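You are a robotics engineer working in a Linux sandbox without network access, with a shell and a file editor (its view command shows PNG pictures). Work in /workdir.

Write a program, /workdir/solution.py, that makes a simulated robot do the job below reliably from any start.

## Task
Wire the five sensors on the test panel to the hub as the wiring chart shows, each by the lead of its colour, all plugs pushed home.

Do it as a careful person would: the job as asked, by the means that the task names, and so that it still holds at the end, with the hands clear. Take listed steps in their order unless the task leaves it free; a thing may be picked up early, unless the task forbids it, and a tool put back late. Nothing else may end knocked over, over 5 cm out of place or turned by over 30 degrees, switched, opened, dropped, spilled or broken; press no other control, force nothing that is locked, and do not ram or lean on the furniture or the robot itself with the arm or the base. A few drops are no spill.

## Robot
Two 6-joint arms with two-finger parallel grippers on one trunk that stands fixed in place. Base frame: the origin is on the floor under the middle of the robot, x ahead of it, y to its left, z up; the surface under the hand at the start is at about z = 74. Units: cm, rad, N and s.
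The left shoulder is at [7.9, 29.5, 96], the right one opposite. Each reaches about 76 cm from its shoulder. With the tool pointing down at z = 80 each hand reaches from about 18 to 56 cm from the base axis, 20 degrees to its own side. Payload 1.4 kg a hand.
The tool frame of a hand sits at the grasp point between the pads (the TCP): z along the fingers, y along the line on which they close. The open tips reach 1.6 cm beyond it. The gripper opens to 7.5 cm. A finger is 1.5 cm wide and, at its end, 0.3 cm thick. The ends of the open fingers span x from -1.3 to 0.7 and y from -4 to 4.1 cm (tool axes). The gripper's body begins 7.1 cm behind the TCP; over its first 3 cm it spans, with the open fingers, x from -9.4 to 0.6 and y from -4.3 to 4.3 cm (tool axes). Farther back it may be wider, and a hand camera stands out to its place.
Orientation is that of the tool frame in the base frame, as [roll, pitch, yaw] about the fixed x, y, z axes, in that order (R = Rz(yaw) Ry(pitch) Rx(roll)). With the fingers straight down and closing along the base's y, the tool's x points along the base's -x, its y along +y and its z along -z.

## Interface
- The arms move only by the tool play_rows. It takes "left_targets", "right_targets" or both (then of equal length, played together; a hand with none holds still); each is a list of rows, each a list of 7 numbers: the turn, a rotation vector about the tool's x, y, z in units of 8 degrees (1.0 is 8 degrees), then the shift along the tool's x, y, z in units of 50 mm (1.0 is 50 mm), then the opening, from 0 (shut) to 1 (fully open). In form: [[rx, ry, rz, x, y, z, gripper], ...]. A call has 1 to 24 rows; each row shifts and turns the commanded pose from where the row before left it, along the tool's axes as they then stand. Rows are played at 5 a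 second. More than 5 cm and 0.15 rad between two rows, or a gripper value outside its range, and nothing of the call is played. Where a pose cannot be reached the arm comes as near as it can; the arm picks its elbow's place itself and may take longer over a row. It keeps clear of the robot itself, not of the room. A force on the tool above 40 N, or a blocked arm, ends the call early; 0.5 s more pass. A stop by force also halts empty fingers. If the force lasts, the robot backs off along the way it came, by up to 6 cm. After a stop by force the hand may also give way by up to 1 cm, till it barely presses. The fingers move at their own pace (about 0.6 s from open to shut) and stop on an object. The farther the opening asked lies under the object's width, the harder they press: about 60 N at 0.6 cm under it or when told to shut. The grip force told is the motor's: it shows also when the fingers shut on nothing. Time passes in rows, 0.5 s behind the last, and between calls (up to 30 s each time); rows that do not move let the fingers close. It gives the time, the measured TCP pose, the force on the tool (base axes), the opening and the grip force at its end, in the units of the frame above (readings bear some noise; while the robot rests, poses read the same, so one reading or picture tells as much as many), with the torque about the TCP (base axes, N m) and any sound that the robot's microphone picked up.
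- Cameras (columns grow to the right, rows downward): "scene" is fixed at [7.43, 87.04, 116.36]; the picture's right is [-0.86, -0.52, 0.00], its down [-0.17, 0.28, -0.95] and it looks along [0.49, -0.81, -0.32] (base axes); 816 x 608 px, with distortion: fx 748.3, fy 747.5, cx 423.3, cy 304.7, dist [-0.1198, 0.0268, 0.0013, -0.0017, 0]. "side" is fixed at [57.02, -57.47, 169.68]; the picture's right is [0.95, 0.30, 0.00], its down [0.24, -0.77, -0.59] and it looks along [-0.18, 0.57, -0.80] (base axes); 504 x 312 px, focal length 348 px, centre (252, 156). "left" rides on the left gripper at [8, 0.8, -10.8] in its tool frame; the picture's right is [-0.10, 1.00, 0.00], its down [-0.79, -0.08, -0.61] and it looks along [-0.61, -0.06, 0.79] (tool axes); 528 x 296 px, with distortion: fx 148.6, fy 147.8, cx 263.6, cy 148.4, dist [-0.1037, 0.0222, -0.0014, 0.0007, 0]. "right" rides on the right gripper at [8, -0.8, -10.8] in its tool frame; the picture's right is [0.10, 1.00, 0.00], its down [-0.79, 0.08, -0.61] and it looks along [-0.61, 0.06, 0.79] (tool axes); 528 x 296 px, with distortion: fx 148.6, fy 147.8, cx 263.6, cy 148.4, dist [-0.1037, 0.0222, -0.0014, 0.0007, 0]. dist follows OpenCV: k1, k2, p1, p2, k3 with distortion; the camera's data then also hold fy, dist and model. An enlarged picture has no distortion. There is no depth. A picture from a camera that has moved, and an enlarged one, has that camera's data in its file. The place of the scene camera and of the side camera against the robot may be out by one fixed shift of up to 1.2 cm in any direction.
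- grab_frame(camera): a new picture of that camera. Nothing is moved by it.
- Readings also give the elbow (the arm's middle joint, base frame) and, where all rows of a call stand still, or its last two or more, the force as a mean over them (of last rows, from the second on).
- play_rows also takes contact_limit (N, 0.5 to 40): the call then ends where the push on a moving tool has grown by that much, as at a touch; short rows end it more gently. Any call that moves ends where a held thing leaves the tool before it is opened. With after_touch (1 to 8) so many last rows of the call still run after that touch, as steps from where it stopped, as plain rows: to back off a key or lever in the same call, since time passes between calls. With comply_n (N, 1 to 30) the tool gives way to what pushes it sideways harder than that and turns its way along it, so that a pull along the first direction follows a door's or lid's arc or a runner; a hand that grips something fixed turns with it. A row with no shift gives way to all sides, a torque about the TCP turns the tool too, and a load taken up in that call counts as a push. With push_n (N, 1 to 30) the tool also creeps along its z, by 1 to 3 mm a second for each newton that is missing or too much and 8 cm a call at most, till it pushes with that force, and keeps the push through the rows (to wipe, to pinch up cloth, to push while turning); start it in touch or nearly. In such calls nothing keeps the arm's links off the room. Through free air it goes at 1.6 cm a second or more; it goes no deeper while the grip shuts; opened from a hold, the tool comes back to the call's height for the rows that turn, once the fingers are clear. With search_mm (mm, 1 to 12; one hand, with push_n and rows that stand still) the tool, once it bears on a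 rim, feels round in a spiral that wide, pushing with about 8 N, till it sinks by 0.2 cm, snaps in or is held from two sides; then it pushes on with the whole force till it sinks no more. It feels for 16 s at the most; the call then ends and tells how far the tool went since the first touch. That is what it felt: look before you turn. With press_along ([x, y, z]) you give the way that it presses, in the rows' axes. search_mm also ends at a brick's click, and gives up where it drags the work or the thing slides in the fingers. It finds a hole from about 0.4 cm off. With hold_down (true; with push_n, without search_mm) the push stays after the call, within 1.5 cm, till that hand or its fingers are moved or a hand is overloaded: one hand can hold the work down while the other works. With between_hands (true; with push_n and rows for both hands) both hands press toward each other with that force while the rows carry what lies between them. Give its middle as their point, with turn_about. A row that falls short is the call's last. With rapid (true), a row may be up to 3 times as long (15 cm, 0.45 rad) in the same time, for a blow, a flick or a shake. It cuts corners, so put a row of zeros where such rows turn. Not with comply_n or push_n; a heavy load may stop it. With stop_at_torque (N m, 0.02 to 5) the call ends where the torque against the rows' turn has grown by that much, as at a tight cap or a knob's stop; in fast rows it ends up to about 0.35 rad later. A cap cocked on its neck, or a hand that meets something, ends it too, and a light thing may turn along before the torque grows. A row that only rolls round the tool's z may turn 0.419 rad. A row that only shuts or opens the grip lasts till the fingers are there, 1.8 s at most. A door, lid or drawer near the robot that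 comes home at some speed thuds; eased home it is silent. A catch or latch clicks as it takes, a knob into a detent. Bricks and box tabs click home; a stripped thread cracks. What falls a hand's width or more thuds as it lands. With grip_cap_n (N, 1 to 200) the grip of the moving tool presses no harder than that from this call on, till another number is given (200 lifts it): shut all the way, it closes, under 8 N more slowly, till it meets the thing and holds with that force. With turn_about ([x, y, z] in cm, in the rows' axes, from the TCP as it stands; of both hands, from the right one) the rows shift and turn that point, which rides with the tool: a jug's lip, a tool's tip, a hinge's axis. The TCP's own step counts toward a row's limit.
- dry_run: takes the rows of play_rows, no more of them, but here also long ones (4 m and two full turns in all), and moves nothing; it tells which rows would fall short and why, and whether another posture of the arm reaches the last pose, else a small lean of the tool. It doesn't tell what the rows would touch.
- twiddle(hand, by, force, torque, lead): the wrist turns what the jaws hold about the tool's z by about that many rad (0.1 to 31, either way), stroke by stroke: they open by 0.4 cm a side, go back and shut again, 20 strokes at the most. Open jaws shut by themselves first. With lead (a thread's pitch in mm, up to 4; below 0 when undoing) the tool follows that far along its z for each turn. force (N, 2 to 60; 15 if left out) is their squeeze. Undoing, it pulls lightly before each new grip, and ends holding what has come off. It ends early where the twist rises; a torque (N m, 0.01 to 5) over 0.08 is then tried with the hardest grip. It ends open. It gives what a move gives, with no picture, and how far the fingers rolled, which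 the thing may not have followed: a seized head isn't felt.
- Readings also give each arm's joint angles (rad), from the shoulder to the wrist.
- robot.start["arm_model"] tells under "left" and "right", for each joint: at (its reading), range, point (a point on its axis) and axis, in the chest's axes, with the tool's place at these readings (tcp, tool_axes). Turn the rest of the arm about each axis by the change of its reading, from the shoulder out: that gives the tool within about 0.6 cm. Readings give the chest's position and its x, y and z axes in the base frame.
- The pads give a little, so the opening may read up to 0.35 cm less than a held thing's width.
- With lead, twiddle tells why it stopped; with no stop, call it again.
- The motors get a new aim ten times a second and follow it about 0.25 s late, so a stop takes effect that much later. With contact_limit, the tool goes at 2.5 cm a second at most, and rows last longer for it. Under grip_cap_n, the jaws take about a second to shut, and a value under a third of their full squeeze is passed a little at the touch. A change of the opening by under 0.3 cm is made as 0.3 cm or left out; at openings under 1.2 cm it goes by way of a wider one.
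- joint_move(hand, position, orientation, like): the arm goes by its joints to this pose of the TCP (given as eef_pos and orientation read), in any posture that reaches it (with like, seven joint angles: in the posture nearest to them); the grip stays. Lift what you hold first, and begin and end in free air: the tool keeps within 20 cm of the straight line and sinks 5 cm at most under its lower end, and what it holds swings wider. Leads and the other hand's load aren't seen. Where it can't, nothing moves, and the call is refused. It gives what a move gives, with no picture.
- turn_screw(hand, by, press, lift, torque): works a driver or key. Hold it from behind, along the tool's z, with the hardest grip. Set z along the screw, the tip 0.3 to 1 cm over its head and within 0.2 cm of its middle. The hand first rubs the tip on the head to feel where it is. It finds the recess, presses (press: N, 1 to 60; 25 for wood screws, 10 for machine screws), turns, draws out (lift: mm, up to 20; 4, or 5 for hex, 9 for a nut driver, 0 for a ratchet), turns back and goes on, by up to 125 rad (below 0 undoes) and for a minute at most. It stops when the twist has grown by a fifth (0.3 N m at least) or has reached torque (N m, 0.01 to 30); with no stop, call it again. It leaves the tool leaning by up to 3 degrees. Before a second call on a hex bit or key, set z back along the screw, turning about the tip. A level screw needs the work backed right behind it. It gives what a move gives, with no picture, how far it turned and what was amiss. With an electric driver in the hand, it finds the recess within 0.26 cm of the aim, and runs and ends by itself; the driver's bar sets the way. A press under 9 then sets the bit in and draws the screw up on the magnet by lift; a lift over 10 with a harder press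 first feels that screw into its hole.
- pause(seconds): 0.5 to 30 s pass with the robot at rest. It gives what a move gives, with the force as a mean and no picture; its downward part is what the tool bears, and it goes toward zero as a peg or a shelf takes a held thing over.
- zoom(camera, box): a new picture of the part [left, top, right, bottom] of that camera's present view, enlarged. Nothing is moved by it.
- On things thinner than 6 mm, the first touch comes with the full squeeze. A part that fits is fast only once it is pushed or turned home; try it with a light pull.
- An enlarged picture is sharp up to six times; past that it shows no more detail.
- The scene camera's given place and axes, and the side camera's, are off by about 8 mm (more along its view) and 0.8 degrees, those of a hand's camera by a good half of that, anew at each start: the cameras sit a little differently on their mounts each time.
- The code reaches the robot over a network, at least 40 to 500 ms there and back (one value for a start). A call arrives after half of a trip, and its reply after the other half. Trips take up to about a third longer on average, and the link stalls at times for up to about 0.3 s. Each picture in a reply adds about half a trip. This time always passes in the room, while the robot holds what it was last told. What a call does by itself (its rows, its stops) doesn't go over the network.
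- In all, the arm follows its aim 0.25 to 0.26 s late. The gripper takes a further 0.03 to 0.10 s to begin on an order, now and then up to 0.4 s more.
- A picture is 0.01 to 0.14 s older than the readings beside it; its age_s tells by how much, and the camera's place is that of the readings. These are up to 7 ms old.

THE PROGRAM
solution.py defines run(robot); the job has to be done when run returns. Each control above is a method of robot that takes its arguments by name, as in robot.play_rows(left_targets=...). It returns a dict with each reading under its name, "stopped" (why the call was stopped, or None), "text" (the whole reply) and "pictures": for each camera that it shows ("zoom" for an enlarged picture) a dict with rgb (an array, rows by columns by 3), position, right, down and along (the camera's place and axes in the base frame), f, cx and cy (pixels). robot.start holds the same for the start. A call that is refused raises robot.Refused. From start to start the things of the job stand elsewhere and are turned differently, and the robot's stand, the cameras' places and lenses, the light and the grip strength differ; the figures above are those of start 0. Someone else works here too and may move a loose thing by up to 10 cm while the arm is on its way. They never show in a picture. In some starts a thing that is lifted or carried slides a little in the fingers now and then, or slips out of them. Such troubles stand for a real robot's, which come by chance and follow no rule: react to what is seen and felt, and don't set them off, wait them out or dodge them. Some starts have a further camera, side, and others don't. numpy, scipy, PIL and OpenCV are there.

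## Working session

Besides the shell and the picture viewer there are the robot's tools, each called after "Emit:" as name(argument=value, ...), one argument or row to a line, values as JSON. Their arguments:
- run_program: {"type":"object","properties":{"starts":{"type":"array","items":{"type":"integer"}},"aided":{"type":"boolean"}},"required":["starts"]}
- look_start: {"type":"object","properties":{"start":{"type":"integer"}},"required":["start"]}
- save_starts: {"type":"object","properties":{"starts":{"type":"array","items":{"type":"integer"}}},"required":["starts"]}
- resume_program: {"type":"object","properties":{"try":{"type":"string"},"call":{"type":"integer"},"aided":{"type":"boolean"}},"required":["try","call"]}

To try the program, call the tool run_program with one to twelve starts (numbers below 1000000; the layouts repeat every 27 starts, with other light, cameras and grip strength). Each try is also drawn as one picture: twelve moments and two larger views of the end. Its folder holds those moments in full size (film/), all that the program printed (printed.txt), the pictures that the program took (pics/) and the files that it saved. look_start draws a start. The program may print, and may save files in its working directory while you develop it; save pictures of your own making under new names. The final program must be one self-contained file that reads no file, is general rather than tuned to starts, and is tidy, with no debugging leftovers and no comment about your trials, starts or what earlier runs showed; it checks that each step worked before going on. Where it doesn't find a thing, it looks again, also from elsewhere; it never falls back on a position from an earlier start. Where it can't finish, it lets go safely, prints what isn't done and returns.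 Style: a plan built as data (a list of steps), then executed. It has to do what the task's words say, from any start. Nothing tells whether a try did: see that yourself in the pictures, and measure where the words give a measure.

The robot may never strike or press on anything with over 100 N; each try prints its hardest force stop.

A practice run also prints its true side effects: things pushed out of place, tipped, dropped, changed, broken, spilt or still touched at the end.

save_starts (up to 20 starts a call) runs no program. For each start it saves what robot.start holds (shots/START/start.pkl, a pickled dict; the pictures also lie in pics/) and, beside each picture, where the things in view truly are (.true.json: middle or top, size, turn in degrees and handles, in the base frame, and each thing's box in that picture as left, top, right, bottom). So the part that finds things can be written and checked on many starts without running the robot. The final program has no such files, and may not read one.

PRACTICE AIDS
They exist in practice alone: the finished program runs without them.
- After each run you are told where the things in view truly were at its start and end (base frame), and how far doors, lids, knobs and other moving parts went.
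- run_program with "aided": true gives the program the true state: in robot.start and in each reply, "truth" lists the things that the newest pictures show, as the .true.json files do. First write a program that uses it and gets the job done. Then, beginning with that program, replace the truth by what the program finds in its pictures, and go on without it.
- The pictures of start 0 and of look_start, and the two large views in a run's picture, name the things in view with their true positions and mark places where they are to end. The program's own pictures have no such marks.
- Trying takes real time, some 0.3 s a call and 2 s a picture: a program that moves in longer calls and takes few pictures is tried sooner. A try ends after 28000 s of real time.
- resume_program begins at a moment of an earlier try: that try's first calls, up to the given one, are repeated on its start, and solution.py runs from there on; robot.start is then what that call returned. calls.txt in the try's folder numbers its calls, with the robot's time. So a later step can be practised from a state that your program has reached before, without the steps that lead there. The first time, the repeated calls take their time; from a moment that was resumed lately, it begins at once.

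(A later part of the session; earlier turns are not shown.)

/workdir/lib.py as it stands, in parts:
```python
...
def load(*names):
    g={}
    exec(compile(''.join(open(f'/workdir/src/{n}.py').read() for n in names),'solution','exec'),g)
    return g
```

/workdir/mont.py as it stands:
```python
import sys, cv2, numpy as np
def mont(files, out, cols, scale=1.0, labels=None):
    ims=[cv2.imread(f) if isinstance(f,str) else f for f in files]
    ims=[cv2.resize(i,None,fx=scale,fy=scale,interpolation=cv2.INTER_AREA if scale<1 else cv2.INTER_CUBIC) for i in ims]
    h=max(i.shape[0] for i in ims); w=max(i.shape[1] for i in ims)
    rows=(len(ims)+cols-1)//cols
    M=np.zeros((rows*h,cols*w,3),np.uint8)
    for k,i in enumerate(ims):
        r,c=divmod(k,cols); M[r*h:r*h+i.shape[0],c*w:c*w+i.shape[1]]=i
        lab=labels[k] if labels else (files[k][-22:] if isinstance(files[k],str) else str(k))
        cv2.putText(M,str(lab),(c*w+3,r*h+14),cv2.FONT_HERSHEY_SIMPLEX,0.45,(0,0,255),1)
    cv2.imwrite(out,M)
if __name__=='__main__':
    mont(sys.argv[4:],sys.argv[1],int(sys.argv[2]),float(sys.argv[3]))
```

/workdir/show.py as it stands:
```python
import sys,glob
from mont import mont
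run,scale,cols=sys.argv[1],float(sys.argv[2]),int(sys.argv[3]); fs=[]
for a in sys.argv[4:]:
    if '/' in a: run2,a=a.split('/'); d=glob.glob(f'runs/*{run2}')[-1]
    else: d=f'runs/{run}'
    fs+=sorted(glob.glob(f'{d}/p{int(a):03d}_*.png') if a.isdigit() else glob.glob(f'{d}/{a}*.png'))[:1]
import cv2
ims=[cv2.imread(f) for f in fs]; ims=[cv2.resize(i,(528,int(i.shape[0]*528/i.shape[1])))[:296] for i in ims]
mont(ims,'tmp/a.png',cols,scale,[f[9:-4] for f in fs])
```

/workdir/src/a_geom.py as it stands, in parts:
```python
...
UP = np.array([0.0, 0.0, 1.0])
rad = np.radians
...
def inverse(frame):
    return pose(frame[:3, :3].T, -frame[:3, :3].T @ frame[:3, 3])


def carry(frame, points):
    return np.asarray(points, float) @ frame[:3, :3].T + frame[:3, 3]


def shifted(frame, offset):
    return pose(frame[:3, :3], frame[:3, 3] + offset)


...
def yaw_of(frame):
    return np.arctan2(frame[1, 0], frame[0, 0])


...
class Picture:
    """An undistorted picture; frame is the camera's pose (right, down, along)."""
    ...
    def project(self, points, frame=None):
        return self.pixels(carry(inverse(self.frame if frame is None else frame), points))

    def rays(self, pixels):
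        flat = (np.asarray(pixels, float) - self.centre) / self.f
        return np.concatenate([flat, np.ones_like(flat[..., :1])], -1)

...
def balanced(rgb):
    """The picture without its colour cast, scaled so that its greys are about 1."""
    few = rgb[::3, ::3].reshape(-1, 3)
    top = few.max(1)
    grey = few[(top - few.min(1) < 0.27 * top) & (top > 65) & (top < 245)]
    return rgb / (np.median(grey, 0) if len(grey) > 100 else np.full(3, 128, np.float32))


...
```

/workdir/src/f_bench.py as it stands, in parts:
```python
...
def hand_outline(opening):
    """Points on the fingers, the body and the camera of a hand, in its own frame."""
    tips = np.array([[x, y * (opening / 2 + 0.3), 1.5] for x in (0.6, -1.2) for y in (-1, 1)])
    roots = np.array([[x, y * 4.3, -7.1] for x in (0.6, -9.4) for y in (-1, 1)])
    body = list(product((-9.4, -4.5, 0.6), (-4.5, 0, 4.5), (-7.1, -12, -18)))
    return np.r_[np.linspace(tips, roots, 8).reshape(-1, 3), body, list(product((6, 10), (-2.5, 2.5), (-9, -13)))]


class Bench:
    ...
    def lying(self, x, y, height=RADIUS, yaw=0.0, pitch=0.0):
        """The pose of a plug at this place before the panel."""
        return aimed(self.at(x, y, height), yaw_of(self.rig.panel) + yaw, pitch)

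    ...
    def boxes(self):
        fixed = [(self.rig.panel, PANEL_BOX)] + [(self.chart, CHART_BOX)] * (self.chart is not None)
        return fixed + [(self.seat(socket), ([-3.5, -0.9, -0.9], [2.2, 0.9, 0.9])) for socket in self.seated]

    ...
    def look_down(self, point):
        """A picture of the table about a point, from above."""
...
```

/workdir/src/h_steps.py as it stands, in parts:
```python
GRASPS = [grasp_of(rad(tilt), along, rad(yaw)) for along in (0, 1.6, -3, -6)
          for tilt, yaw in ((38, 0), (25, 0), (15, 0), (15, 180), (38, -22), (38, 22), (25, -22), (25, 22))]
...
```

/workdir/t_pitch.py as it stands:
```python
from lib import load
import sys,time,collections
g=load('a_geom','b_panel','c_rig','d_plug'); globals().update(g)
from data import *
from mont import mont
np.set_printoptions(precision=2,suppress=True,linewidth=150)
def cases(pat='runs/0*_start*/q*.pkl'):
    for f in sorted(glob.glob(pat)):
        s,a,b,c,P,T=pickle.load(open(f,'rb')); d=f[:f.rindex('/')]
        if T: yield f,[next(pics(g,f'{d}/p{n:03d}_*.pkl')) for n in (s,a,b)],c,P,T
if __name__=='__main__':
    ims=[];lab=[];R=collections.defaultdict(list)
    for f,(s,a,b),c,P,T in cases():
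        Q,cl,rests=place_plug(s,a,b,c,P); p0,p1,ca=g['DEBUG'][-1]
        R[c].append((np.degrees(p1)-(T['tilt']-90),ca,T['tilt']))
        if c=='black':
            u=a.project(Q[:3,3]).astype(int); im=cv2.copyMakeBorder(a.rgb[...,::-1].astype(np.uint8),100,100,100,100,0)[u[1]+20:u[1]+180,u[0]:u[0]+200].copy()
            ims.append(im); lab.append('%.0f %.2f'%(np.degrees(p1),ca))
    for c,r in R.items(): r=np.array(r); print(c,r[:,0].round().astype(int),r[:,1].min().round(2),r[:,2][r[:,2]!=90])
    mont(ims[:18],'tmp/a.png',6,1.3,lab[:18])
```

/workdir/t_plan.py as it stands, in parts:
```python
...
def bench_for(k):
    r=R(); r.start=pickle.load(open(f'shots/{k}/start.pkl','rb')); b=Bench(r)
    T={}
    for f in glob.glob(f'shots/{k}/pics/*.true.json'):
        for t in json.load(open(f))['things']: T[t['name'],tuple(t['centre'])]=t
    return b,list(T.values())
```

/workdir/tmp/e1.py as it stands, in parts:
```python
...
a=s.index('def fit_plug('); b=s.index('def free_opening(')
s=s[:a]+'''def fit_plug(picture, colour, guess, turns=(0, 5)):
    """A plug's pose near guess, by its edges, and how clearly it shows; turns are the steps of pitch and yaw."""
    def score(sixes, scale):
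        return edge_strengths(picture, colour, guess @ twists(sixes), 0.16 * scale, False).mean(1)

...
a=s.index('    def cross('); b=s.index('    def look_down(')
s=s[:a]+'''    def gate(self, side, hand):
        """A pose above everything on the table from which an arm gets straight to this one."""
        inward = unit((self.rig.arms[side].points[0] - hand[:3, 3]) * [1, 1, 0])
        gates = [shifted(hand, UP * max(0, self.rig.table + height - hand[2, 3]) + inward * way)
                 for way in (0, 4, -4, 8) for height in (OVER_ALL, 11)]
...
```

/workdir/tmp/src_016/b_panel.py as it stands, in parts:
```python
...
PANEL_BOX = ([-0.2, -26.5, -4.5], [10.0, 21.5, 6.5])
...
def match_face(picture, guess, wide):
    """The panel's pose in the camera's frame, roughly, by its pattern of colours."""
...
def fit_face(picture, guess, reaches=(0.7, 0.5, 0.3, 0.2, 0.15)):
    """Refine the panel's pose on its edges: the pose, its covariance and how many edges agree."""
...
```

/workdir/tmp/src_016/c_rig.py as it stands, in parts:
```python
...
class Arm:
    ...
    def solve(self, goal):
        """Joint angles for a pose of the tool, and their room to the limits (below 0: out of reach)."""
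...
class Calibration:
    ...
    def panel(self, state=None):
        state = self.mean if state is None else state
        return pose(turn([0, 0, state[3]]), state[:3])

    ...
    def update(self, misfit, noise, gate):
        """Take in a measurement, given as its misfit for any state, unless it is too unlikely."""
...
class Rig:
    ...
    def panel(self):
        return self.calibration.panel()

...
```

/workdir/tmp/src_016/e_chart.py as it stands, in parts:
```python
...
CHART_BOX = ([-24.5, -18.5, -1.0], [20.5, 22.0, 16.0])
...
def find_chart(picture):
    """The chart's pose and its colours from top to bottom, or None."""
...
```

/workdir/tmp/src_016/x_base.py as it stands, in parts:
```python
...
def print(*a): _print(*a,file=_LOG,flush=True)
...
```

View /workdir/tmp/a.png

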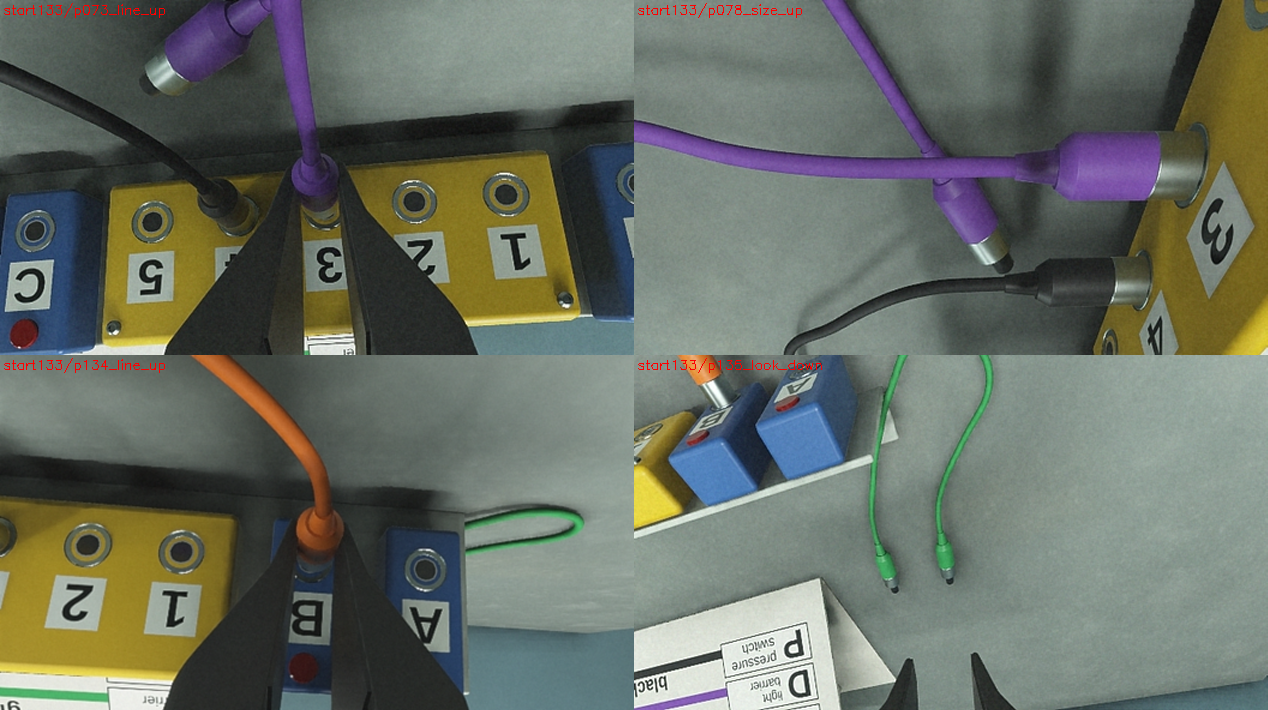

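```bash
cd /workdir; cat t_plan.py; cat src/e_chart.py; cat lib.py; ls runs/020_start133 | grep read_chart
```

```text
from lib import load
g=load('a_geom','b_panel','c_rig','d_plug','e_chart','f_bench','g_hands','h_steps'); globals().update(g)
import pickle,json,glob,time
class R: pass
def bench_for(k):
    r=R(); r.start=pickle.load(open(f'shots/{k}/start.pkl','rb')); b=Bench(r)
    T={}
    for f in glob.glob(f'shots/{k}/pics/*.true.json'):
        for t in json.load(open(f))['things']: T[t['name'],tuple(t['centre'])]=t
    return b,list(T.values())


# The chart's frame: origin in the middle of its third bar, x to the right, y down the sheet.
BAR_LENGTH, ROW_PITCH = 21.0, 4.07
COLUMNS = {"ABCDP": -19.2, "12345": 13.05}
CHART_BOX = ([-24.5, -18.5, -1.0], [20.5, 22.0, 16.0])


def find_bar(picture, colour):
    """The two ends of the straight bar of this colour that is printed on white, or None."""
    light = picture.smooth.min(2) / np.percentile(picture.smooth.min(2), 98)
    if colour == "black":
        ink = ndimage.binary_opening(picture.smooth.max(2) < 0.5 * np.percentile(picture.smooth.min(2), 98), np.ones((2, 2)))
    else:
        ink = tint(picture, colour) > 0.2
    best, longest = None, 30
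    for outline in cv2.findContours(ink.astype(np.uint8), cv2.RETR_LIST, cv2.CHAIN_APPROX_NONE)[0]:
        middle, size, angle = cv2.minAreaRect(outline)
        along, across = turn([0, 0, rad(angle + 90 * (size[1] > size[0]))])[:2, :2].T
        ends = middle + np.outer([-0.5, 0.5], along * (max(size) + 1))
        if max(size) > max(longest, 7 * min(size)) and picture.inside(ends, 4).all():
            line = np.linspace(*ends, 25)
            beside = sample(light, np.array([line + k * across * (min(size) / 2 + 2.5) for k in (-1, 1)]))
            if np.median(beside, 1).min() > 0.62:
                best, longest = ends, max(size)
    return best


def find_chart(picture):
    """The chart's pose and its colours from top to bottom, or None."""
    bars = {colour: find_bar(picture, colour) for colour in COLOURS}
    if any(ends is None for ends in bars.values()):
        return None
    rays = {colour: unit(picture.rays(ends) @ picture.frame[:3, :3].T) for colour, ends in bars.items()}
    colours = sorted(COLOURS, key=lambda colour: -rays[colour][:, 2].sum())
    seen = np.concatenate([bars[colour][::1 if np.cross(*rays[colour])[2] < 0 else -1] for colour in colours])
    model = np.array([[side * BAR_LENGTH / 2, row * ROW_PITCH, 0] for row in range(-2, 3) for side in (-1, 1)])
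    _, spin, place = cv2.solvePnP(model, picture.rays(seen)[:, :2].copy(), np.eye(3), None, flags=cv2.SOLVEPNP_SQPNP)
    chart = picture.frame @ pose(turn(spin), place.ravel())
    return (chart, colours) if abs(picture.project(carry(chart, model)) - seen).max() < 4 else None


def glyph(sign):
    """A sign as it is printed on the chart, in cells of 1 mm."""
    canvas = np.zeros((200, 200), np.uint8)
    cv2.putText(canvas, sign, (50, 150), cv2.FONT_HERSHEY_SIMPLEX, 4, 255, 17)
    left, top, width, height = cv2.boundingRect(canvas)
    width += 14 * sign.isalpha() - 4
    sheet = np.zeros((120, 120), np.float32)
    sheet[10:110, 60 - width // 2:][:, :width] = cv2.resize(canvas[top:top + height, left:left + width], (width, 100))
    return cv2.GaussianBlur(cv2.resize(sheet, (30, 30), interpolation=cv2.INTER_AREA), (0, 0), 1.2)


def read_column(picture, chart, signs):
    """The signs in one column of the chart from top to bottom, or None if they are not clear."""
    x, y = np.meshgrid(np.arange(-20, 21) / 10 + COLUMNS[signs], np.arange(-19, 20) / 10 - 0.75)
    likeness = []
    for row in range(-2, 3):
        ink = -sample(picture.smooth.min(2), picture.project(carry(chart, np.dstack([x, y + row * ROW_PITCH, 0 * x]))))
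        likeness.append([cv2.matchTemplate(ink, glyph(sign), cv2.TM_CCOEFF_NORMED).max() for sign in signs])
    totals = sorted((np.array(likeness)[range(5), order].sum(), order) for order in permutations(range(5)))
    (second, _), (best, order) = totals[-2:]
    return [signs[k] for k in order] if best > 3.0 and best - second > 0.12 else None
import sys
def load(*names):
    g={}
    exec(compile(''.join(open(f'/workdir/src/{n}.py').read() for n in names),'solution','exec'),g)
    return g
p015_read_chart.pkl
p015_read_chart.png
p016_read_chart.pkl
p016_read_chart.png
```

```bash
cd /workdir; cat > t_run.py <<'E'
from t_plan import *
np.set_printoptions(precision=2,suppress=True,linewidth=170)
def pic(run,n):
    f=glob.glob(f'runs/{run}/p{n:03d}_*.pkl')[0]; d=pickle.load(open(f,'rb'))
    p=Picture.__new__(Picture); p.__dict__.update(d); p.rgb=p.rgb.astype(np.float32)
    return p,d
E
sed -n '/^class Picture/,$p' src/a_geom.py; cat t_pitch3.py | head -20
```

```text
class Picture:
    """An undistorted picture; frame is the camera's pose (right, down, along)."""

    def __init__(self, data):
        self.rgb = np.asarray(data["rgb"], np.float32)
        self.smooth, self.tints = cv2.GaussianBlur(balanced(self.rgb), (0, 0), 0.7), {}
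        self.f = float(data["f"])
        self.centre = np.array([data["cx"], data["cy"]], float)
        axes = np.array([data["right"], data["down"], data["along"]], float).T
        self.frame = pose(Rotation.from_matrix(axes).as_matrix(), data["position"])

    def pixels(self, local):
        return local[..., :2] / np.maximum(local[..., 2:], 0.5) * self.f + self.centre

    def project(self, points, frame=None):
        return self.pixels(carry(inverse(self.frame if frame is None else frame), points))

    def rays(self, pixels):
        flat = (np.asarray(pixels, float) - self.centre) / self.f
        return np.concatenate([flat, np.ones_like(flat[..., :1])], -1)

    def inside(self, pixels, margin=1):
        height, width = self.rgb.shape[:2]
        return ((pixels >= margin) & (pixels <= [width - 1 - margin, height - 1 - margin])).all(-1)


def sample(image, pixels, border=0.0):
    grid = np.asarray(pixels, np.float32).reshape(pixels.shape[0], -1, 2)
    out = cv2.remap(image, grid, None, cv2.INTER_LINEAR, borderValue=(border,) * 4)
    return out.reshape(pixels.shape[:-1] + image.shape[2:])


def ramp(value, low, high):
    return np.clip((value - low) / (high - low), 0, 1)


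def balanced(rgb):
    """The picture without its colour cast, scaled so that its greys are about 1."""
    few = rgb[::3, ::3].reshape(-1, 3)
    top = few.max(1)
    grey = few[(top - few.min(1) < 0.27 * top) & (top > 65) & (top < 245)]
    return rgb / (np.median(grey, 0) if len(grey) > 100 else np.full(3, 128, np.float32))


def peaks(slope):
    """Place (to a fraction of a sample) and height of each row's maximum."""
    at = np.clip(slope.argmax(1), 1, slope.shape[1] - 2)
    before, top, after = (slope[np.arange(len(slope)), at + k] for k in (-1, 0, 1))
    fraction = 0.5 * (before - after) / np.minimum(before - 2 * top + after, -1e-6)
    return at + np.clip(fraction, -1, 1), np.where((top >= before) & (top >= after), top, 0)

from t_pitch import *
R=collections.defaultdict(list); t0=time.time()
for f,(s,a,b),c,P,T in cases(*sys.argv[1:]):
    Q,cl,rests=place_plug(s,a,b,c,P); p0,p1,ca=g['DEBUG'][-1]
    R[c].append((np.degrees(p1)-(T['tilt']-90),ca,T['tilt'],cl))
    if cl<.45 or not rests or abs(R[c][-1][0])>3 or T['tilt']<87: print(f[5:],c,'cl %.2f ca %.2f pitch %.0f'%(cl,ca,np.degrees(p1)),rests,T['tilt']-90,T['centre'][2],(inverse(P)@Q)[:3,3])
for c,r in R.items(): r=np.array(r); print(c,len(r),'sd %.1f'%np.sqrt((r[:,0]**2).mean()),r[:,1].min().round(2),r[:,3].min().round(2))
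print(time.time()-t0)
```

```bash
cd /workdir; cat > t_run.py <<'E'
from t_plan import *
import sys
np.set_printoptions(precision=2,suppress=True,linewidth=170)
def pic(run,n):
    f=glob.glob(f'runs/{run}/p{n:03d}_*.pkl')[0]; d=pickle.load(open(f,'rb'))
    p=Picture.__new__(Picture); p.__dict__.update(d); p.rgb=p.rgb.astype(np.float32)
    p.smooth, p.tints = cv2.GaussianBlur(balanced(p.rgb), (0, 0), 0.7), {}
    return p
def bench_of(run):
    k=int(run.split('start')[1])%27; b,T=bench_for(k)
    n=max(int(f.split('/p')[-1][:3]) for f in glob.glob(f'runs/{run}/p*_read_chart.pkl'))
    p=pic(run,n); b.chart=find_chart(p)[0]; b.rig.calibration.mean[:4]=[*p.panel[:3,3],yaw_of(p.panel)]
    return b,T
E
cat > t_g.py <<'E'
from t_run import *
b,T=bench_of('020_start133')
print(b.chart); lo,hi=CHART_BOX
print(carry(b.chart,list(product(*zip(lo,hi)))))
p=pic('020_start133',135)
for x,y in ((15,22),(14.6,16.4)):
    P=b.lying(x,y,yaw=rad(-5))
    for k,G in enumerate(GRASPS):
        out=[]
        for h in (P@G,shifted(P@G,7*UP)):
            pts=carry(h,hand_outline(3.0))
            out.append(([bool(((l:=carry(inverse(f),pts))>a).__and__(l<c).all(1).any()) for f,(a,c) in b.boxes()],round(b.rig.arms['left'].solve(h)[1],2)))
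        print(x,y,k,out)
E
python3 t_g.py; python3 show.py 020_start133 1.3 2 15 16
```

```text
[[  0.01  -0.51   0.86  71.03]
 [ -1.    -0.01   0.01 -16.01]
 [  0.01  -0.86  -0.51  86.01]
 [  0.     0.     0.     1.  ]]
[[ 79.27   8.71 102.27]
 [ 93.91   8.82  93.64]
 [ 58.7    8.21  67.38]
 [ 73.35   8.32  58.75]
 [ 79.8  -36.29 102.6 ]
 [ 94.44 -36.18  93.96]
 [ 59.23 -36.78  67.71]
 [ 73.88 -36.68  59.08]]
15 22 0 [([True, False], np.float64(0.78)), ([True, False], np.float64(0.72))]
15 22 1 [([True, False], np.float64(0.11)), ([False, False], -1.0)]
15 22 2 [([True, False], -1.0), ([False, False], -1.0)]
15 22 3 [([True, False], -1.0), ([False, False], -1.0)]
15 22 4 [([True, False], np.float64(0.74)), ([False, False], np.float64(0.68))]
15 22 5 [([True, False], np.float64(0.67)), ([True, False], np.float64(0.6))]
15 22 6 [([True, False], np.float64(0.04)), ([False, False], -1.0)]
15 22 7 [([True, False], -1.0), ([False, False], -1.0)]
15 22 8 [([True, False], np.float64(0.64)), ([True, False], np.float64(0.58))]
15 22 9 [([True, False], -1.0), ([False, False], -1.0)]
15 22 10 [([True, False], -1.0), ([False, False], -1.0)]
15 22 11 [([True, False], -1.0), ([False, False], -1.0)]
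15 22 12 [([True, False], np.float64(0.6)), ([False, False], np.float64(0.52))]
15 22 13 [([True, False], np.float64(0.51)), ([True, False], np.float64(0.43))]
15 22 14 [([False, False], -1.0), ([False, False], -1.0)]
15 22 15 [([True, False], -1.0), ([False, False], -1.0)]
15 22 16 [([True, False], np.float64(1.0)), ([True, False], np.float64(0.95))]
15 22 17 [([True, False], np.float64(0.54)), ([False, False], np.float64(0.43))]
15 22 18 [([True, False], -1.0), ([False, False], -1.0)]
15 22 19 [([True, False], -1.0), ([True, False], -1.0)]
15 22 20 [([True, False], np.float64(0.97)), ([True, False], np.float64(0.91))]
15 22 21 [([True, False], np.float64(0.91)), ([False, False], np.float64(0.85))]
15 22 22 [([True, False], np.float64(0.52)), ([True, False], np.float64(0.4))]
15 22 23 [([True, False], np.float64(0.46)), ([False, False], np.float64(0.34))]
15 22 24 [([True, False], np.float64(1.19)), ([True, False], np.float64(1.14))]
15 22 25 [([True, False], np.float64(0.81)), ([True, False], np.float64(0.73))]
15 22 26 [([True, False], np.float64(0.36)), ([True, False], np.float64(0.19))]
15 22 27 [([True, False], -1.0), ([True, False], -1.0)]
15 22 28 [([True, False], np.float64(1.17)), ([True, False], np.float64(1.11))]
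15 22 29 [([True, False], np.float64(1.11)), ([True, False], np.float64(1.05))]
15 22 30 [([True, False], np.float64(0.79)), ([True, False], np.float64(0.71))]
15 22 31 [([True, False], np.float64(0.75)), ([True, False], np.float64(0.66))]
14.6 16.4 0 [([True, False], np.float64(0.7)), ([True, False], np.float64(0.63))]
14.6 16.4 1 [([True, False], -1.0), ([False, False], -1.0)]
14.6 16.4 2 [([True, True], -1.0), ([False, False], -1.0)]
14.6 16.4 3 [([True, False], -1.0), ([False, False], -1.0)]
14.6 16.4 4 [([True, False], np.float64(0.69)), ([True, False], np.float64(0.63))]
14.6 16.4 5 [([True, False], np.float64(0.53)), ([True, False], np.float64(0.44))]
14.6 16.4 6 [([True, False], -1.0), ([False, False], -1.0)]
14.6 16.4 7 [([True, False], -1.0), ([False, False], -1.0)]
14.6 16.4 8 [([True, False], np.float64(0.54)), ([True, False], np.float64(0.47))]
14.6 16.4 9 [([True, False], -1.0), ([False, False], -1.0)]
14.6 16.4 10 [([True, True], -1.0), ([False, False], -1.0)]
14.6 16.4 11 [([True, False], -1.0), ([False, False], -1.0)]
14.6 16.4 12 [([True, False], np.float64(0.54)), ([True, False], np.float64(0.46))]
14.6 16.4 13 [([True, False], np.float64(0.34)), ([True, False], np.float64(0.22))]
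14.6 16.4 14 [([True, False], -1.0), ([False, False], -1.0)]
14.6 16.4 15 [([True, False], -1.0), ([False, False], -1.0)]
14.6 16.4 16 [([True, False], np.float64(0.93)), ([True, False], np.float64(0.87))]
14.6 16.4 17 [([True, False], np.float64(0.43)), ([True, False], np.float64(0.3))]
14.6 16.4 18 [([True, False], -1.0), ([False, False], -1.0)]
14.6 16.4 19 [([True, False], -1.0), ([True, False], -1.0)]
14.6 16.4 20 [([True, False], np.float64(0.93)), ([True, False], np.float64(0.87))]
14.6 16.4 21 [([True, False], np.float64(0.79)), ([True, False], np.float64(0.73))]
14.6 16.4 22 [([True, False], np.float64(0.43)), ([True, False], np.float64(0.3))]
14.6 16.4 23 [([True, False], np.float64(0.31)), ([True, False], np.float64(0.13))]
14.6 16.4 24 [([True, False], np.float64(1.12)), ([True, False], np.float64(1.07))]
14.6 16.4 25 [([True, False], np.float64(0.73)), ([True, False], np.float64(0.63))]
14.6 16.4 26 [([True, False], np.float64(0.21)), ([True, False], np.float64(-0.08))]
14.6 16.4 27 [([True, False], -1.0), ([True, False], -1.0)]
14.6 16.4 28 [([True, False], np.float64(1.13)), ([True, False], np.float64(1.07))]
14.6 16.4 29 [([True, False], np.float64(1.0)), ([True, False], np.float64(0.94))]
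14.6 16.4 30 [([True, False], np.float64(0.73)), ([True, False], np.float64(0.64))]
14.6 16.4 31 [([True, False], np.float64(0.64)), ([True, False], np.float64(0.54))]
```

View /workdir/runs/020_start133/f138_scene.png

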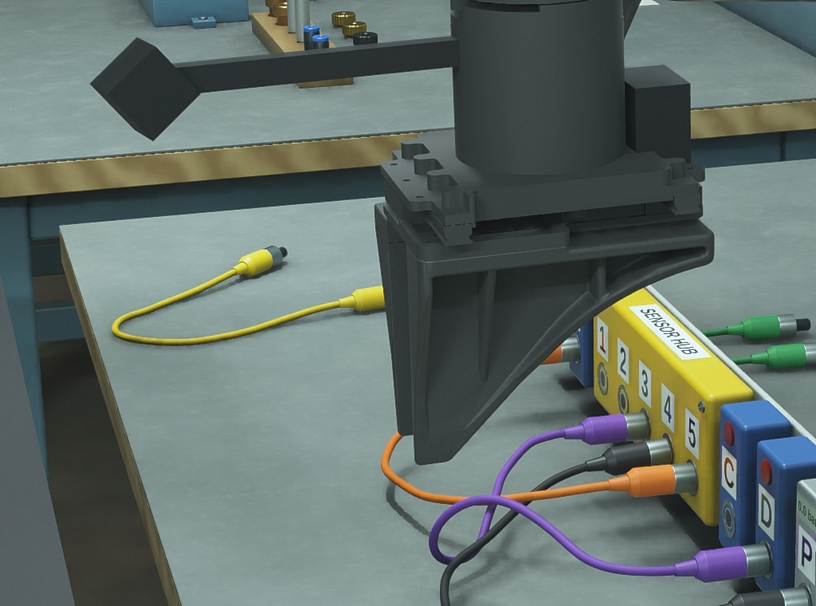

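```bash
cd /workdir; sed -n 1,30p src/b_panel.py; cat > t_g2.py <<'E'
from t_run import *
def draw(run,n,boxes,s=2.4):
    p=pic(run,n); im=cv2.resize(p.rgb[...,::-1].astype(np.uint8),None,fx=s,fy=s)
    for (lo,hi),col in boxes:
        C=np.array(list(product(*zip(lo,hi))))
        for i in range(8):
            for j in range(i):
                if (C[i]!=C[j]).sum()==1:
                    L=np.linspace(C[i],C[j],30); q=(p.project(carry(p.panel,L))+.5)*s-.5
                    cv2.polylines(im,[q.astype(np.int32)],False,col,1)
    return im
B=[(PANEL_BOX,(0,0,255)),(([0,-25.2,-4],[6,20.5,4.5]),(255,255,0))]
cv2.imwrite('tmp/a.png',np.vstack([draw('020_start133',135,B)[:420],draw('020_start133',int(sys.argv[1]),B)]))
E
ls runs/020_start133 | grep png | head -32 | tr '\n' ' '; python3 t_g2.py 21
```

```text
# The panel's frame: origin in the middle hub port, x into the face, y to the left, z up.
SOCKETS = {"A": 18.0, "B": 13.0, "1": 7.6, "2": 3.8, "3": 0.0, "4": -3.8, "5": -7.6,
           "C": -13.0, "D": -18.0, "P": -23.0}
SOCKET_HEIGHT = 4.0
PANEL_BOX = ([-0.2, -26.5, -4.5], [10.0, 21.5, 6.5])
LABEL = (2.0, 2.1, 2.41)
BORE = 0.445


def face_outline():
    """Points and outward normals on the edges of the labels and the bores."""
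    points, normals, is_bore = [], [], []
    width, height, lift = LABEL
    for y in SOCKETS.values():
        for t in np.linspace(-0.38, 0.38, 5):
            for s in (-1, 1):
                points += [[0, y + s * width / 2, lift + t * height], [0, y + t * width, lift + s * height / 2]]
                normals += [[0, s, 0], [0, 0, s]]
                is_bore += [False, False]
        for a in np.linspace(0, 2 * np.pi, 12, endpoint=False):
            points.append([0, y + BORE * np.cos(a), BORE * np.sin(a)])
            normals.append([0, np.cos(a), np.sin(a)])
            is_bore.append(True)
    return np.array(points), np.array(normals, float), np.array(is_bore)


FACE_POINTS, FACE_NORMALS, FACE_BORE = face_outline()


f078_scene.png f083_scene.png f088_scene.png f093_scene.png f098_scene.png f138_scene.png f142_scene.png f146_scene.png film.png p001_find_fingertips.png p002_find_fingertips.png p003_find_fingertips.png p004_calibrate.png p005_calibrate.png p006_calibrate.png p007_calibrate.png p008_find_fingertips.png p009_find_fingertips.png p010_find_fingertips.png p011_calibrate.png p012_calibrate.png p013_calibrate.png p014_calibrate.png p015_read_chart.png p016_read_chart.png p017_look_down.png p018_sightings.png p019_sightings.png p020_sightings.png p021_sightings.png p022_sightings.png p023_sightings.png 
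```

View /workdir/tmp/a.png

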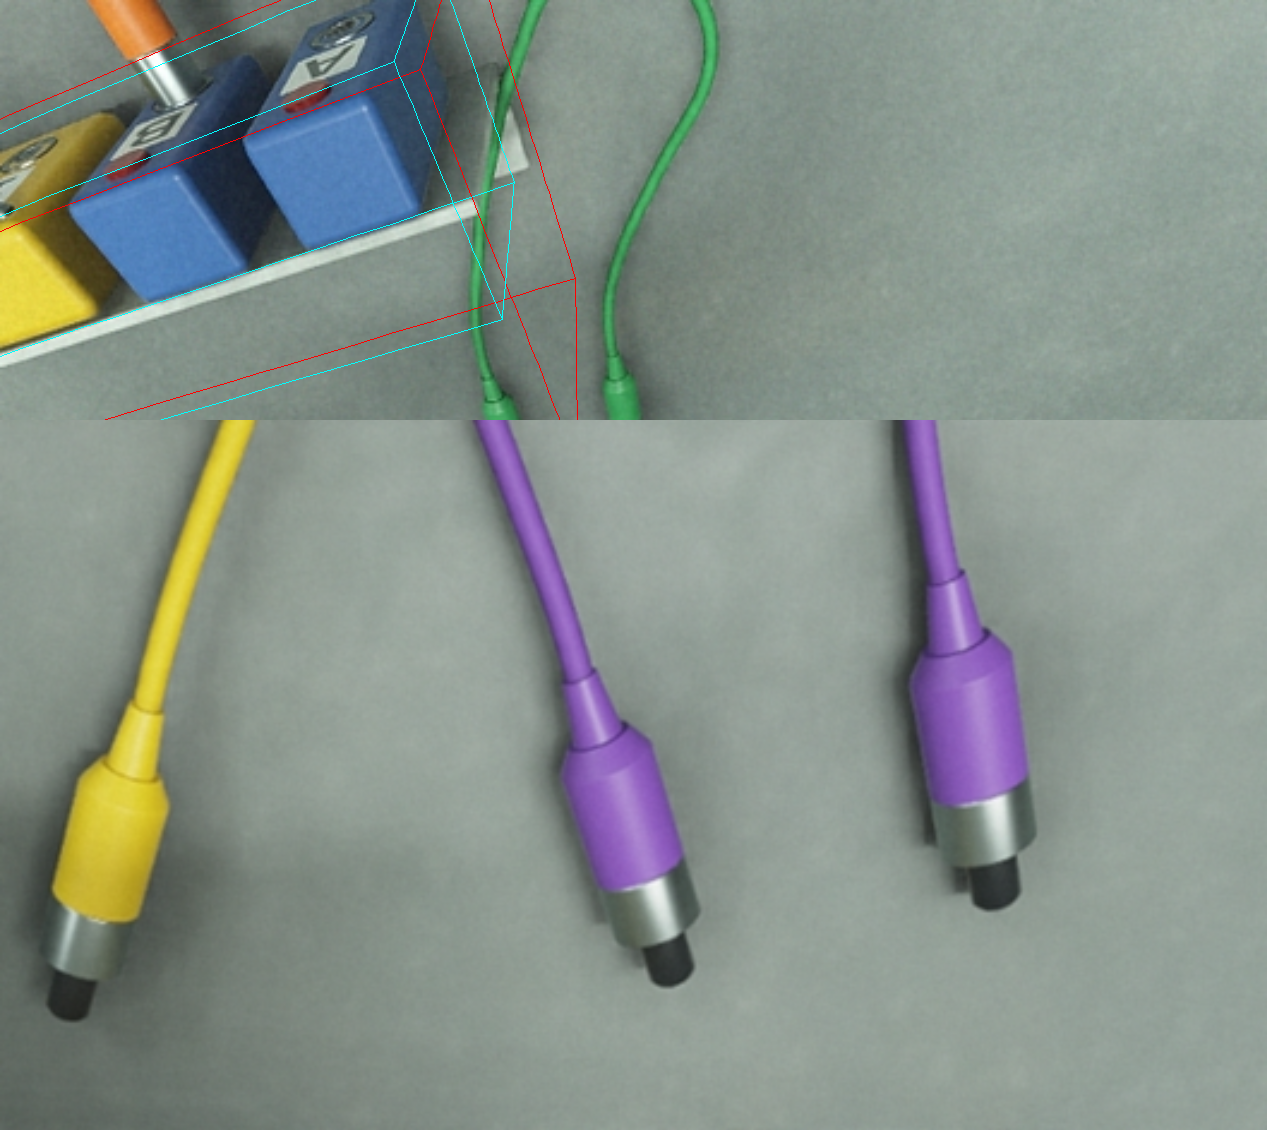

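```bash
cd /workdir; cat > t_g3.py <<'E'
from t_run import *
p=pic('020_start133',135); F=inverse(p.panel)@p.frame
def hit(px,axis,val):
    r=F[:3,:3]@p.rays((np.array(px)+.5)/2.4-.5); return F[:3,3]+r*(val-F[axis,3])/r[axis]
a=hit((363,105),0,0); print('top front corner',a, hit((247,140),0,0))
print('top rear corner',hit((420,207),2,a[2]))
for z in (a[2],a[2]+.5,a[2]+1): print('plate',hit((475,213),2,z))
print('foot',hit((527,165),2,-3.7),hit((497,65),2,-3.7))
E
python3 t_g3.py; python3 - <<'E'
import cv2,numpy as np
a=cv2.imread('/workdir/runs/020_start133/p004_calibrate.png'); b=cv2.imread('/workdir/runs/020_start133/p006_calibrate.png')
c=cv2.imread('/workdir/runs/020_start133/pics/000_side.png') 
import glob; print(glob.glob('/workdir/runs/020_start133/pics/000*'), glob.glob('/workdir/runs/020_start133/p*look_down.png')[:12])
E
python3 show.py 020_start133 1.2 2 $(ls runs/020_start133 | grep look_down.png | head -6 | cut -c2-4 | sed 's/^0*//')
```

```text
top front corner [ 0.   20.09  6.48] [ 0.   17.17  5.92]
top rear corner [ 2.   20.29  6.48]
plate [ 2.46 21.43  6.48]
plate [ 2.27 21.56  6.98]
plate [ 2.07 21.68  7.48]
foot [ 5.52 21.18 -3.7 ] [ 2.76 21.25 -3.7 ]
['/workdir/runs/020_start133/pics/000_scene.png', '/workdir/runs/020_start133/pics/000_left.json', '/workdir/runs/020_start133/pics/000_left.png', '/workdir/runs/020_start133/pics/000_scene.json', '/workdir/runs/020_start133/pics/000_right.png', '/workdir/runs/020_start133/pics/000_side.json', '/workdir/runs/020_start133/pics/000_right.json', '/workdir/runs/020_start133/pics/000_side.png'] ['/workdir/runs/020_start133/p027_look_down.png', '/workdir/runs/020_start133/p089_look_down.png', '/workdir/runs/020_start133/p099_look_down.png', '/workdir/runs/020_start133/p084_look_down.png', '/workdir/runs/020_start133/p137_look_down.png',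 '/workdir/runs/020_start133/p057_look_down.png', '/workdir/runs/020_start133/p141_look_down.png', '/workdir/runs/020_start133/p040_look_down.png', '/workdir/runs/020_start133/p112_look_down.png', '/workdir/runs/020_start133/p065_look_down.png', '/workdir/runs/020_start133/p139_look_down.png', '/workdir/runs/020_start133/p079_look_down.png']
```

View /workdir/tmp/a.png

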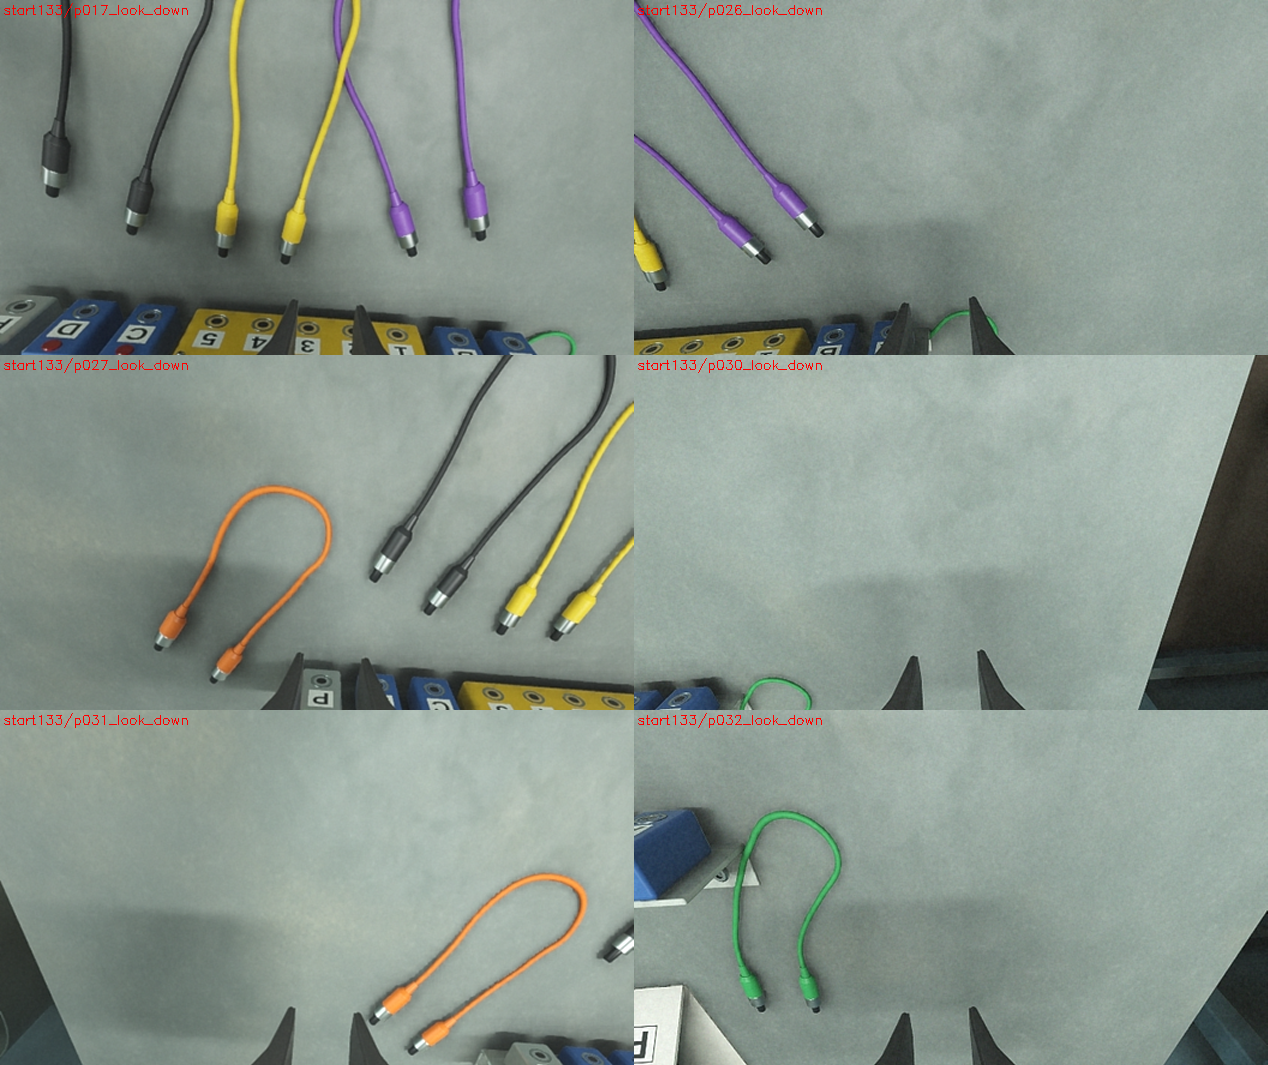

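```bash
cd /workdir; cat > t_g2.py <<'E'
from t_run import *
def draw(run,n,boxes,s=1.2):
    p=pic(run,n); im=cv2.resize(p.rgb[...,::-1].astype(np.uint8),None,fx=s,fy=s)
    try:
        seen,_,sup=fit_face(p,match_face(p,inverse(p.frame)@p.panel,False))
        if sup>60: p.panel=p.frame@seen
    except Exception as e: print(e)
    for (lo,hi),col in boxes:
        C=np.array(list(product(*zip(lo,hi))))
        for i in range(8):
            for j in range(i):
                if (C[i]!=C[j]).sum()==1:
                    L=np.linspace(C[i],C[j],30); q=(p.project(carry(p.panel,L))+.5)*s-.5
                    cv2.polylines(im,[q.astype(np.int32)],False,col,1)
    return im
B=[(([0,-25.5,-4],[3.5,20.8,5.5]),(0,0,255))]
r='020_start133'
cv2.imwrite('tmp/a.png',np.vstack([np.hstack([draw(r,a,B),draw(r,b,B)]) for a,b in ((6,13),(85+2,116))]))
E
python3 t_g2.py
```

```text
(no output)
```

View /workdir/tmp/a.png

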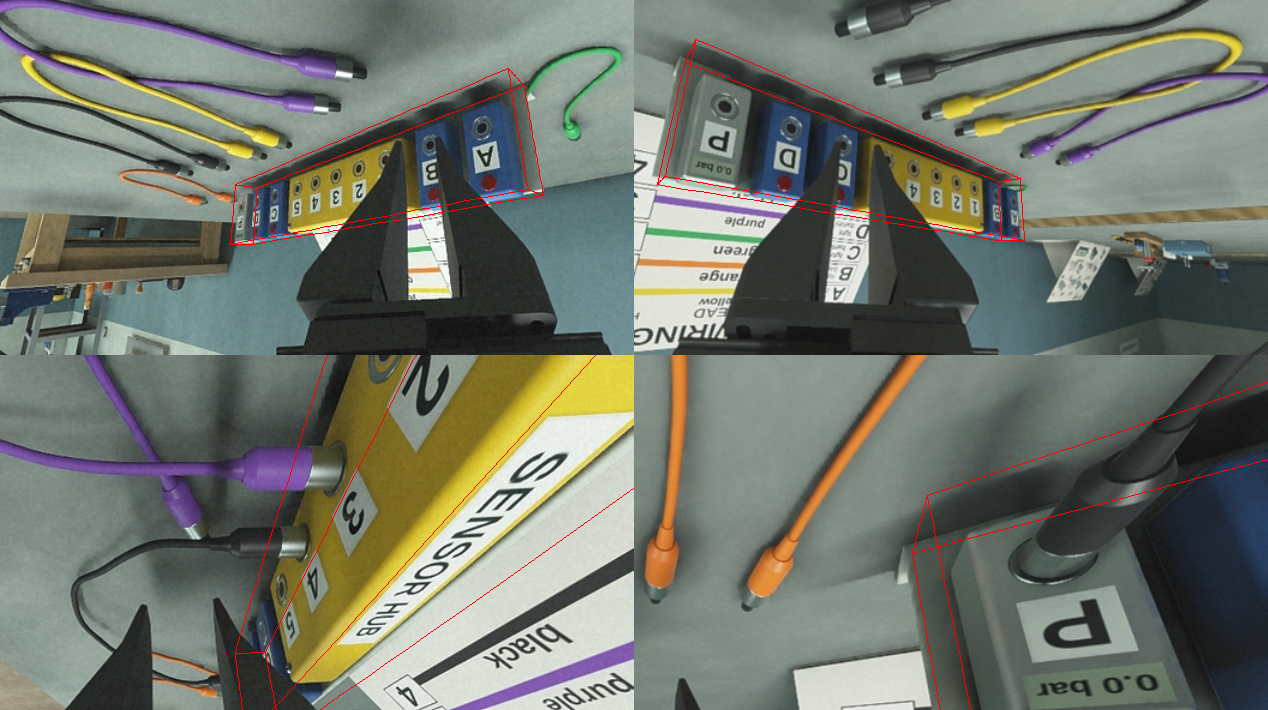

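```bash
cd /workdir; grep -h -o "out of reach, approached[^;]*" runs/0[12]*/out.txt | sed -E 's/row [0-9]+//g' | sort | uniq -c; grep -c "robot's body" runs/0[12]*/out.txt | grep -v ":0"; grep -h "robot's body" runs/0[12]*/out.txt | cut -c1-75 | awk '{print $4,$7,$8,$9}' | sort | uniq | head -40; cat > t_body.py <<'E'
from t_run import *
R=[]
for f in glob.glob('runs/0[12][0789]_*/p*_size_up.pkl')+glob.glob('runs/020_*/p*_look_down.pkl'):
    d=pickle.load(open(f,'rb')); P=carry(d['hand'],hand_outline(3)); k=P[:,0].argmin(); R.append((P[k].round(1).tolist(),d['hand'][:3,3].round(1).tolist(),d['side'],f[5:]))
R.sort(); [print(r) for r in R[:14]]
E
python3 t_body.py
```

```text
      2 out of reach, approached as far as the arm can:  (: joint 4 at its end (1 is at the shoulder)
      8 out of reach, approached as far as the arm can:  (: the arm can't take that pose from this posture
      2 out of reach, approached as far as the arm can:  (: the arm is stretched
     26 out of reach, approached as far as the arm can:  (: the arm would meet the robot's body
runs/019_start0/out.txt:1
runs/019_start6/out.txt:1
runs/020_start132/out.txt:24
l [15.97, -2.53, 87.97]
l [15.97, -2.54, 87.98]
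l [16.08, -2.52, 88.05]
l [16.29, -1.0, 87.89]
l [16.29, -1.01, 87.89]
r [15.75, -0.05, 88.03]
r [15.75, 1.18, 88.42]
r [15.76, -0.05, 88.03]
r [15.77, -3.61, 88.36]
r [15.77, -3.61, 88.37]
r [15.79, -0.06, 88.03]
r [15.93, -0.07, 88.42]
r [15.94, -0.07, 88.42]
r [16.05, 0.15, 88.01]
r [16.05, 0.15, 88.0]
r [16.06, 0.15, 88.01]
r [16.07, -0.03, 88.41]
r [16.09, -0.04, 88.4]
r [18.37, 14.53, 86.16]
r [18.42, 2.87, 86.03]
([12.2, 6.6, 98.2], [19.4, -3.2, 84.2], 'left', '020_start133/p068_size_up.pkl')
([12.9, 3.3, 99.7], [18.8, 14.2, 85.9], 'right', '019_start0/p096_size_up.pkl')
([13.1, 0.1, 98.8], [21.7, 9.1, 85.0], 'right', '020_start118/p086_size_up.pkl')
([13.2, -9.7, 99.3], [19.5, 0.9, 85.4], 'right', '019_start6/p101_size_up.pkl')
([13.2, -7.7, 98.5], [20.7, 2.2, 84.8], 'right', '019_start9/p101_size_up.pkl')
([13.6, -0.2, 88.9], [22.8, 13.0, 85.0], 'right', '019_start12/p091_size_up.pkl')
([13.6, 23.8, 98.8], [19.6, 34.5, 84.8], 'left', '020_start118/p121_size_up.pkl')
([14.1, 10.6, 88.6], [27.2, 20.0, 84.5], 'left', '019_start0/p101_size_up.pkl')
([14.2, 15.3, 95.9], [18.7, 12.3, 84.5], 'right', '020_start129/p093_size_up.pkl')
([14.4, 8.4, 88.5], [28.5, 16.2, 84.4], 'left', '019_start12/p096_size_up.pkl')
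([14.4, 8.4, 88.7], [28.3, 16.4, 84.6], 'left', '020_start129/p098_size_up.pkl')
([14.9, -26.7, 89.1], [30.6, -30.3, 85.0], 'right', '020_start118/p042_size_up.pkl')
([14.9, -9.2, 88.5], [23.8, 4.2, 84.5], 'right', '020_start131/p090_size_up.pkl')
([14.9, -5.1, 88.9], [25.1, 7.4, 84.8], 'right', '020_start131/p072_size_up.pkl')
```

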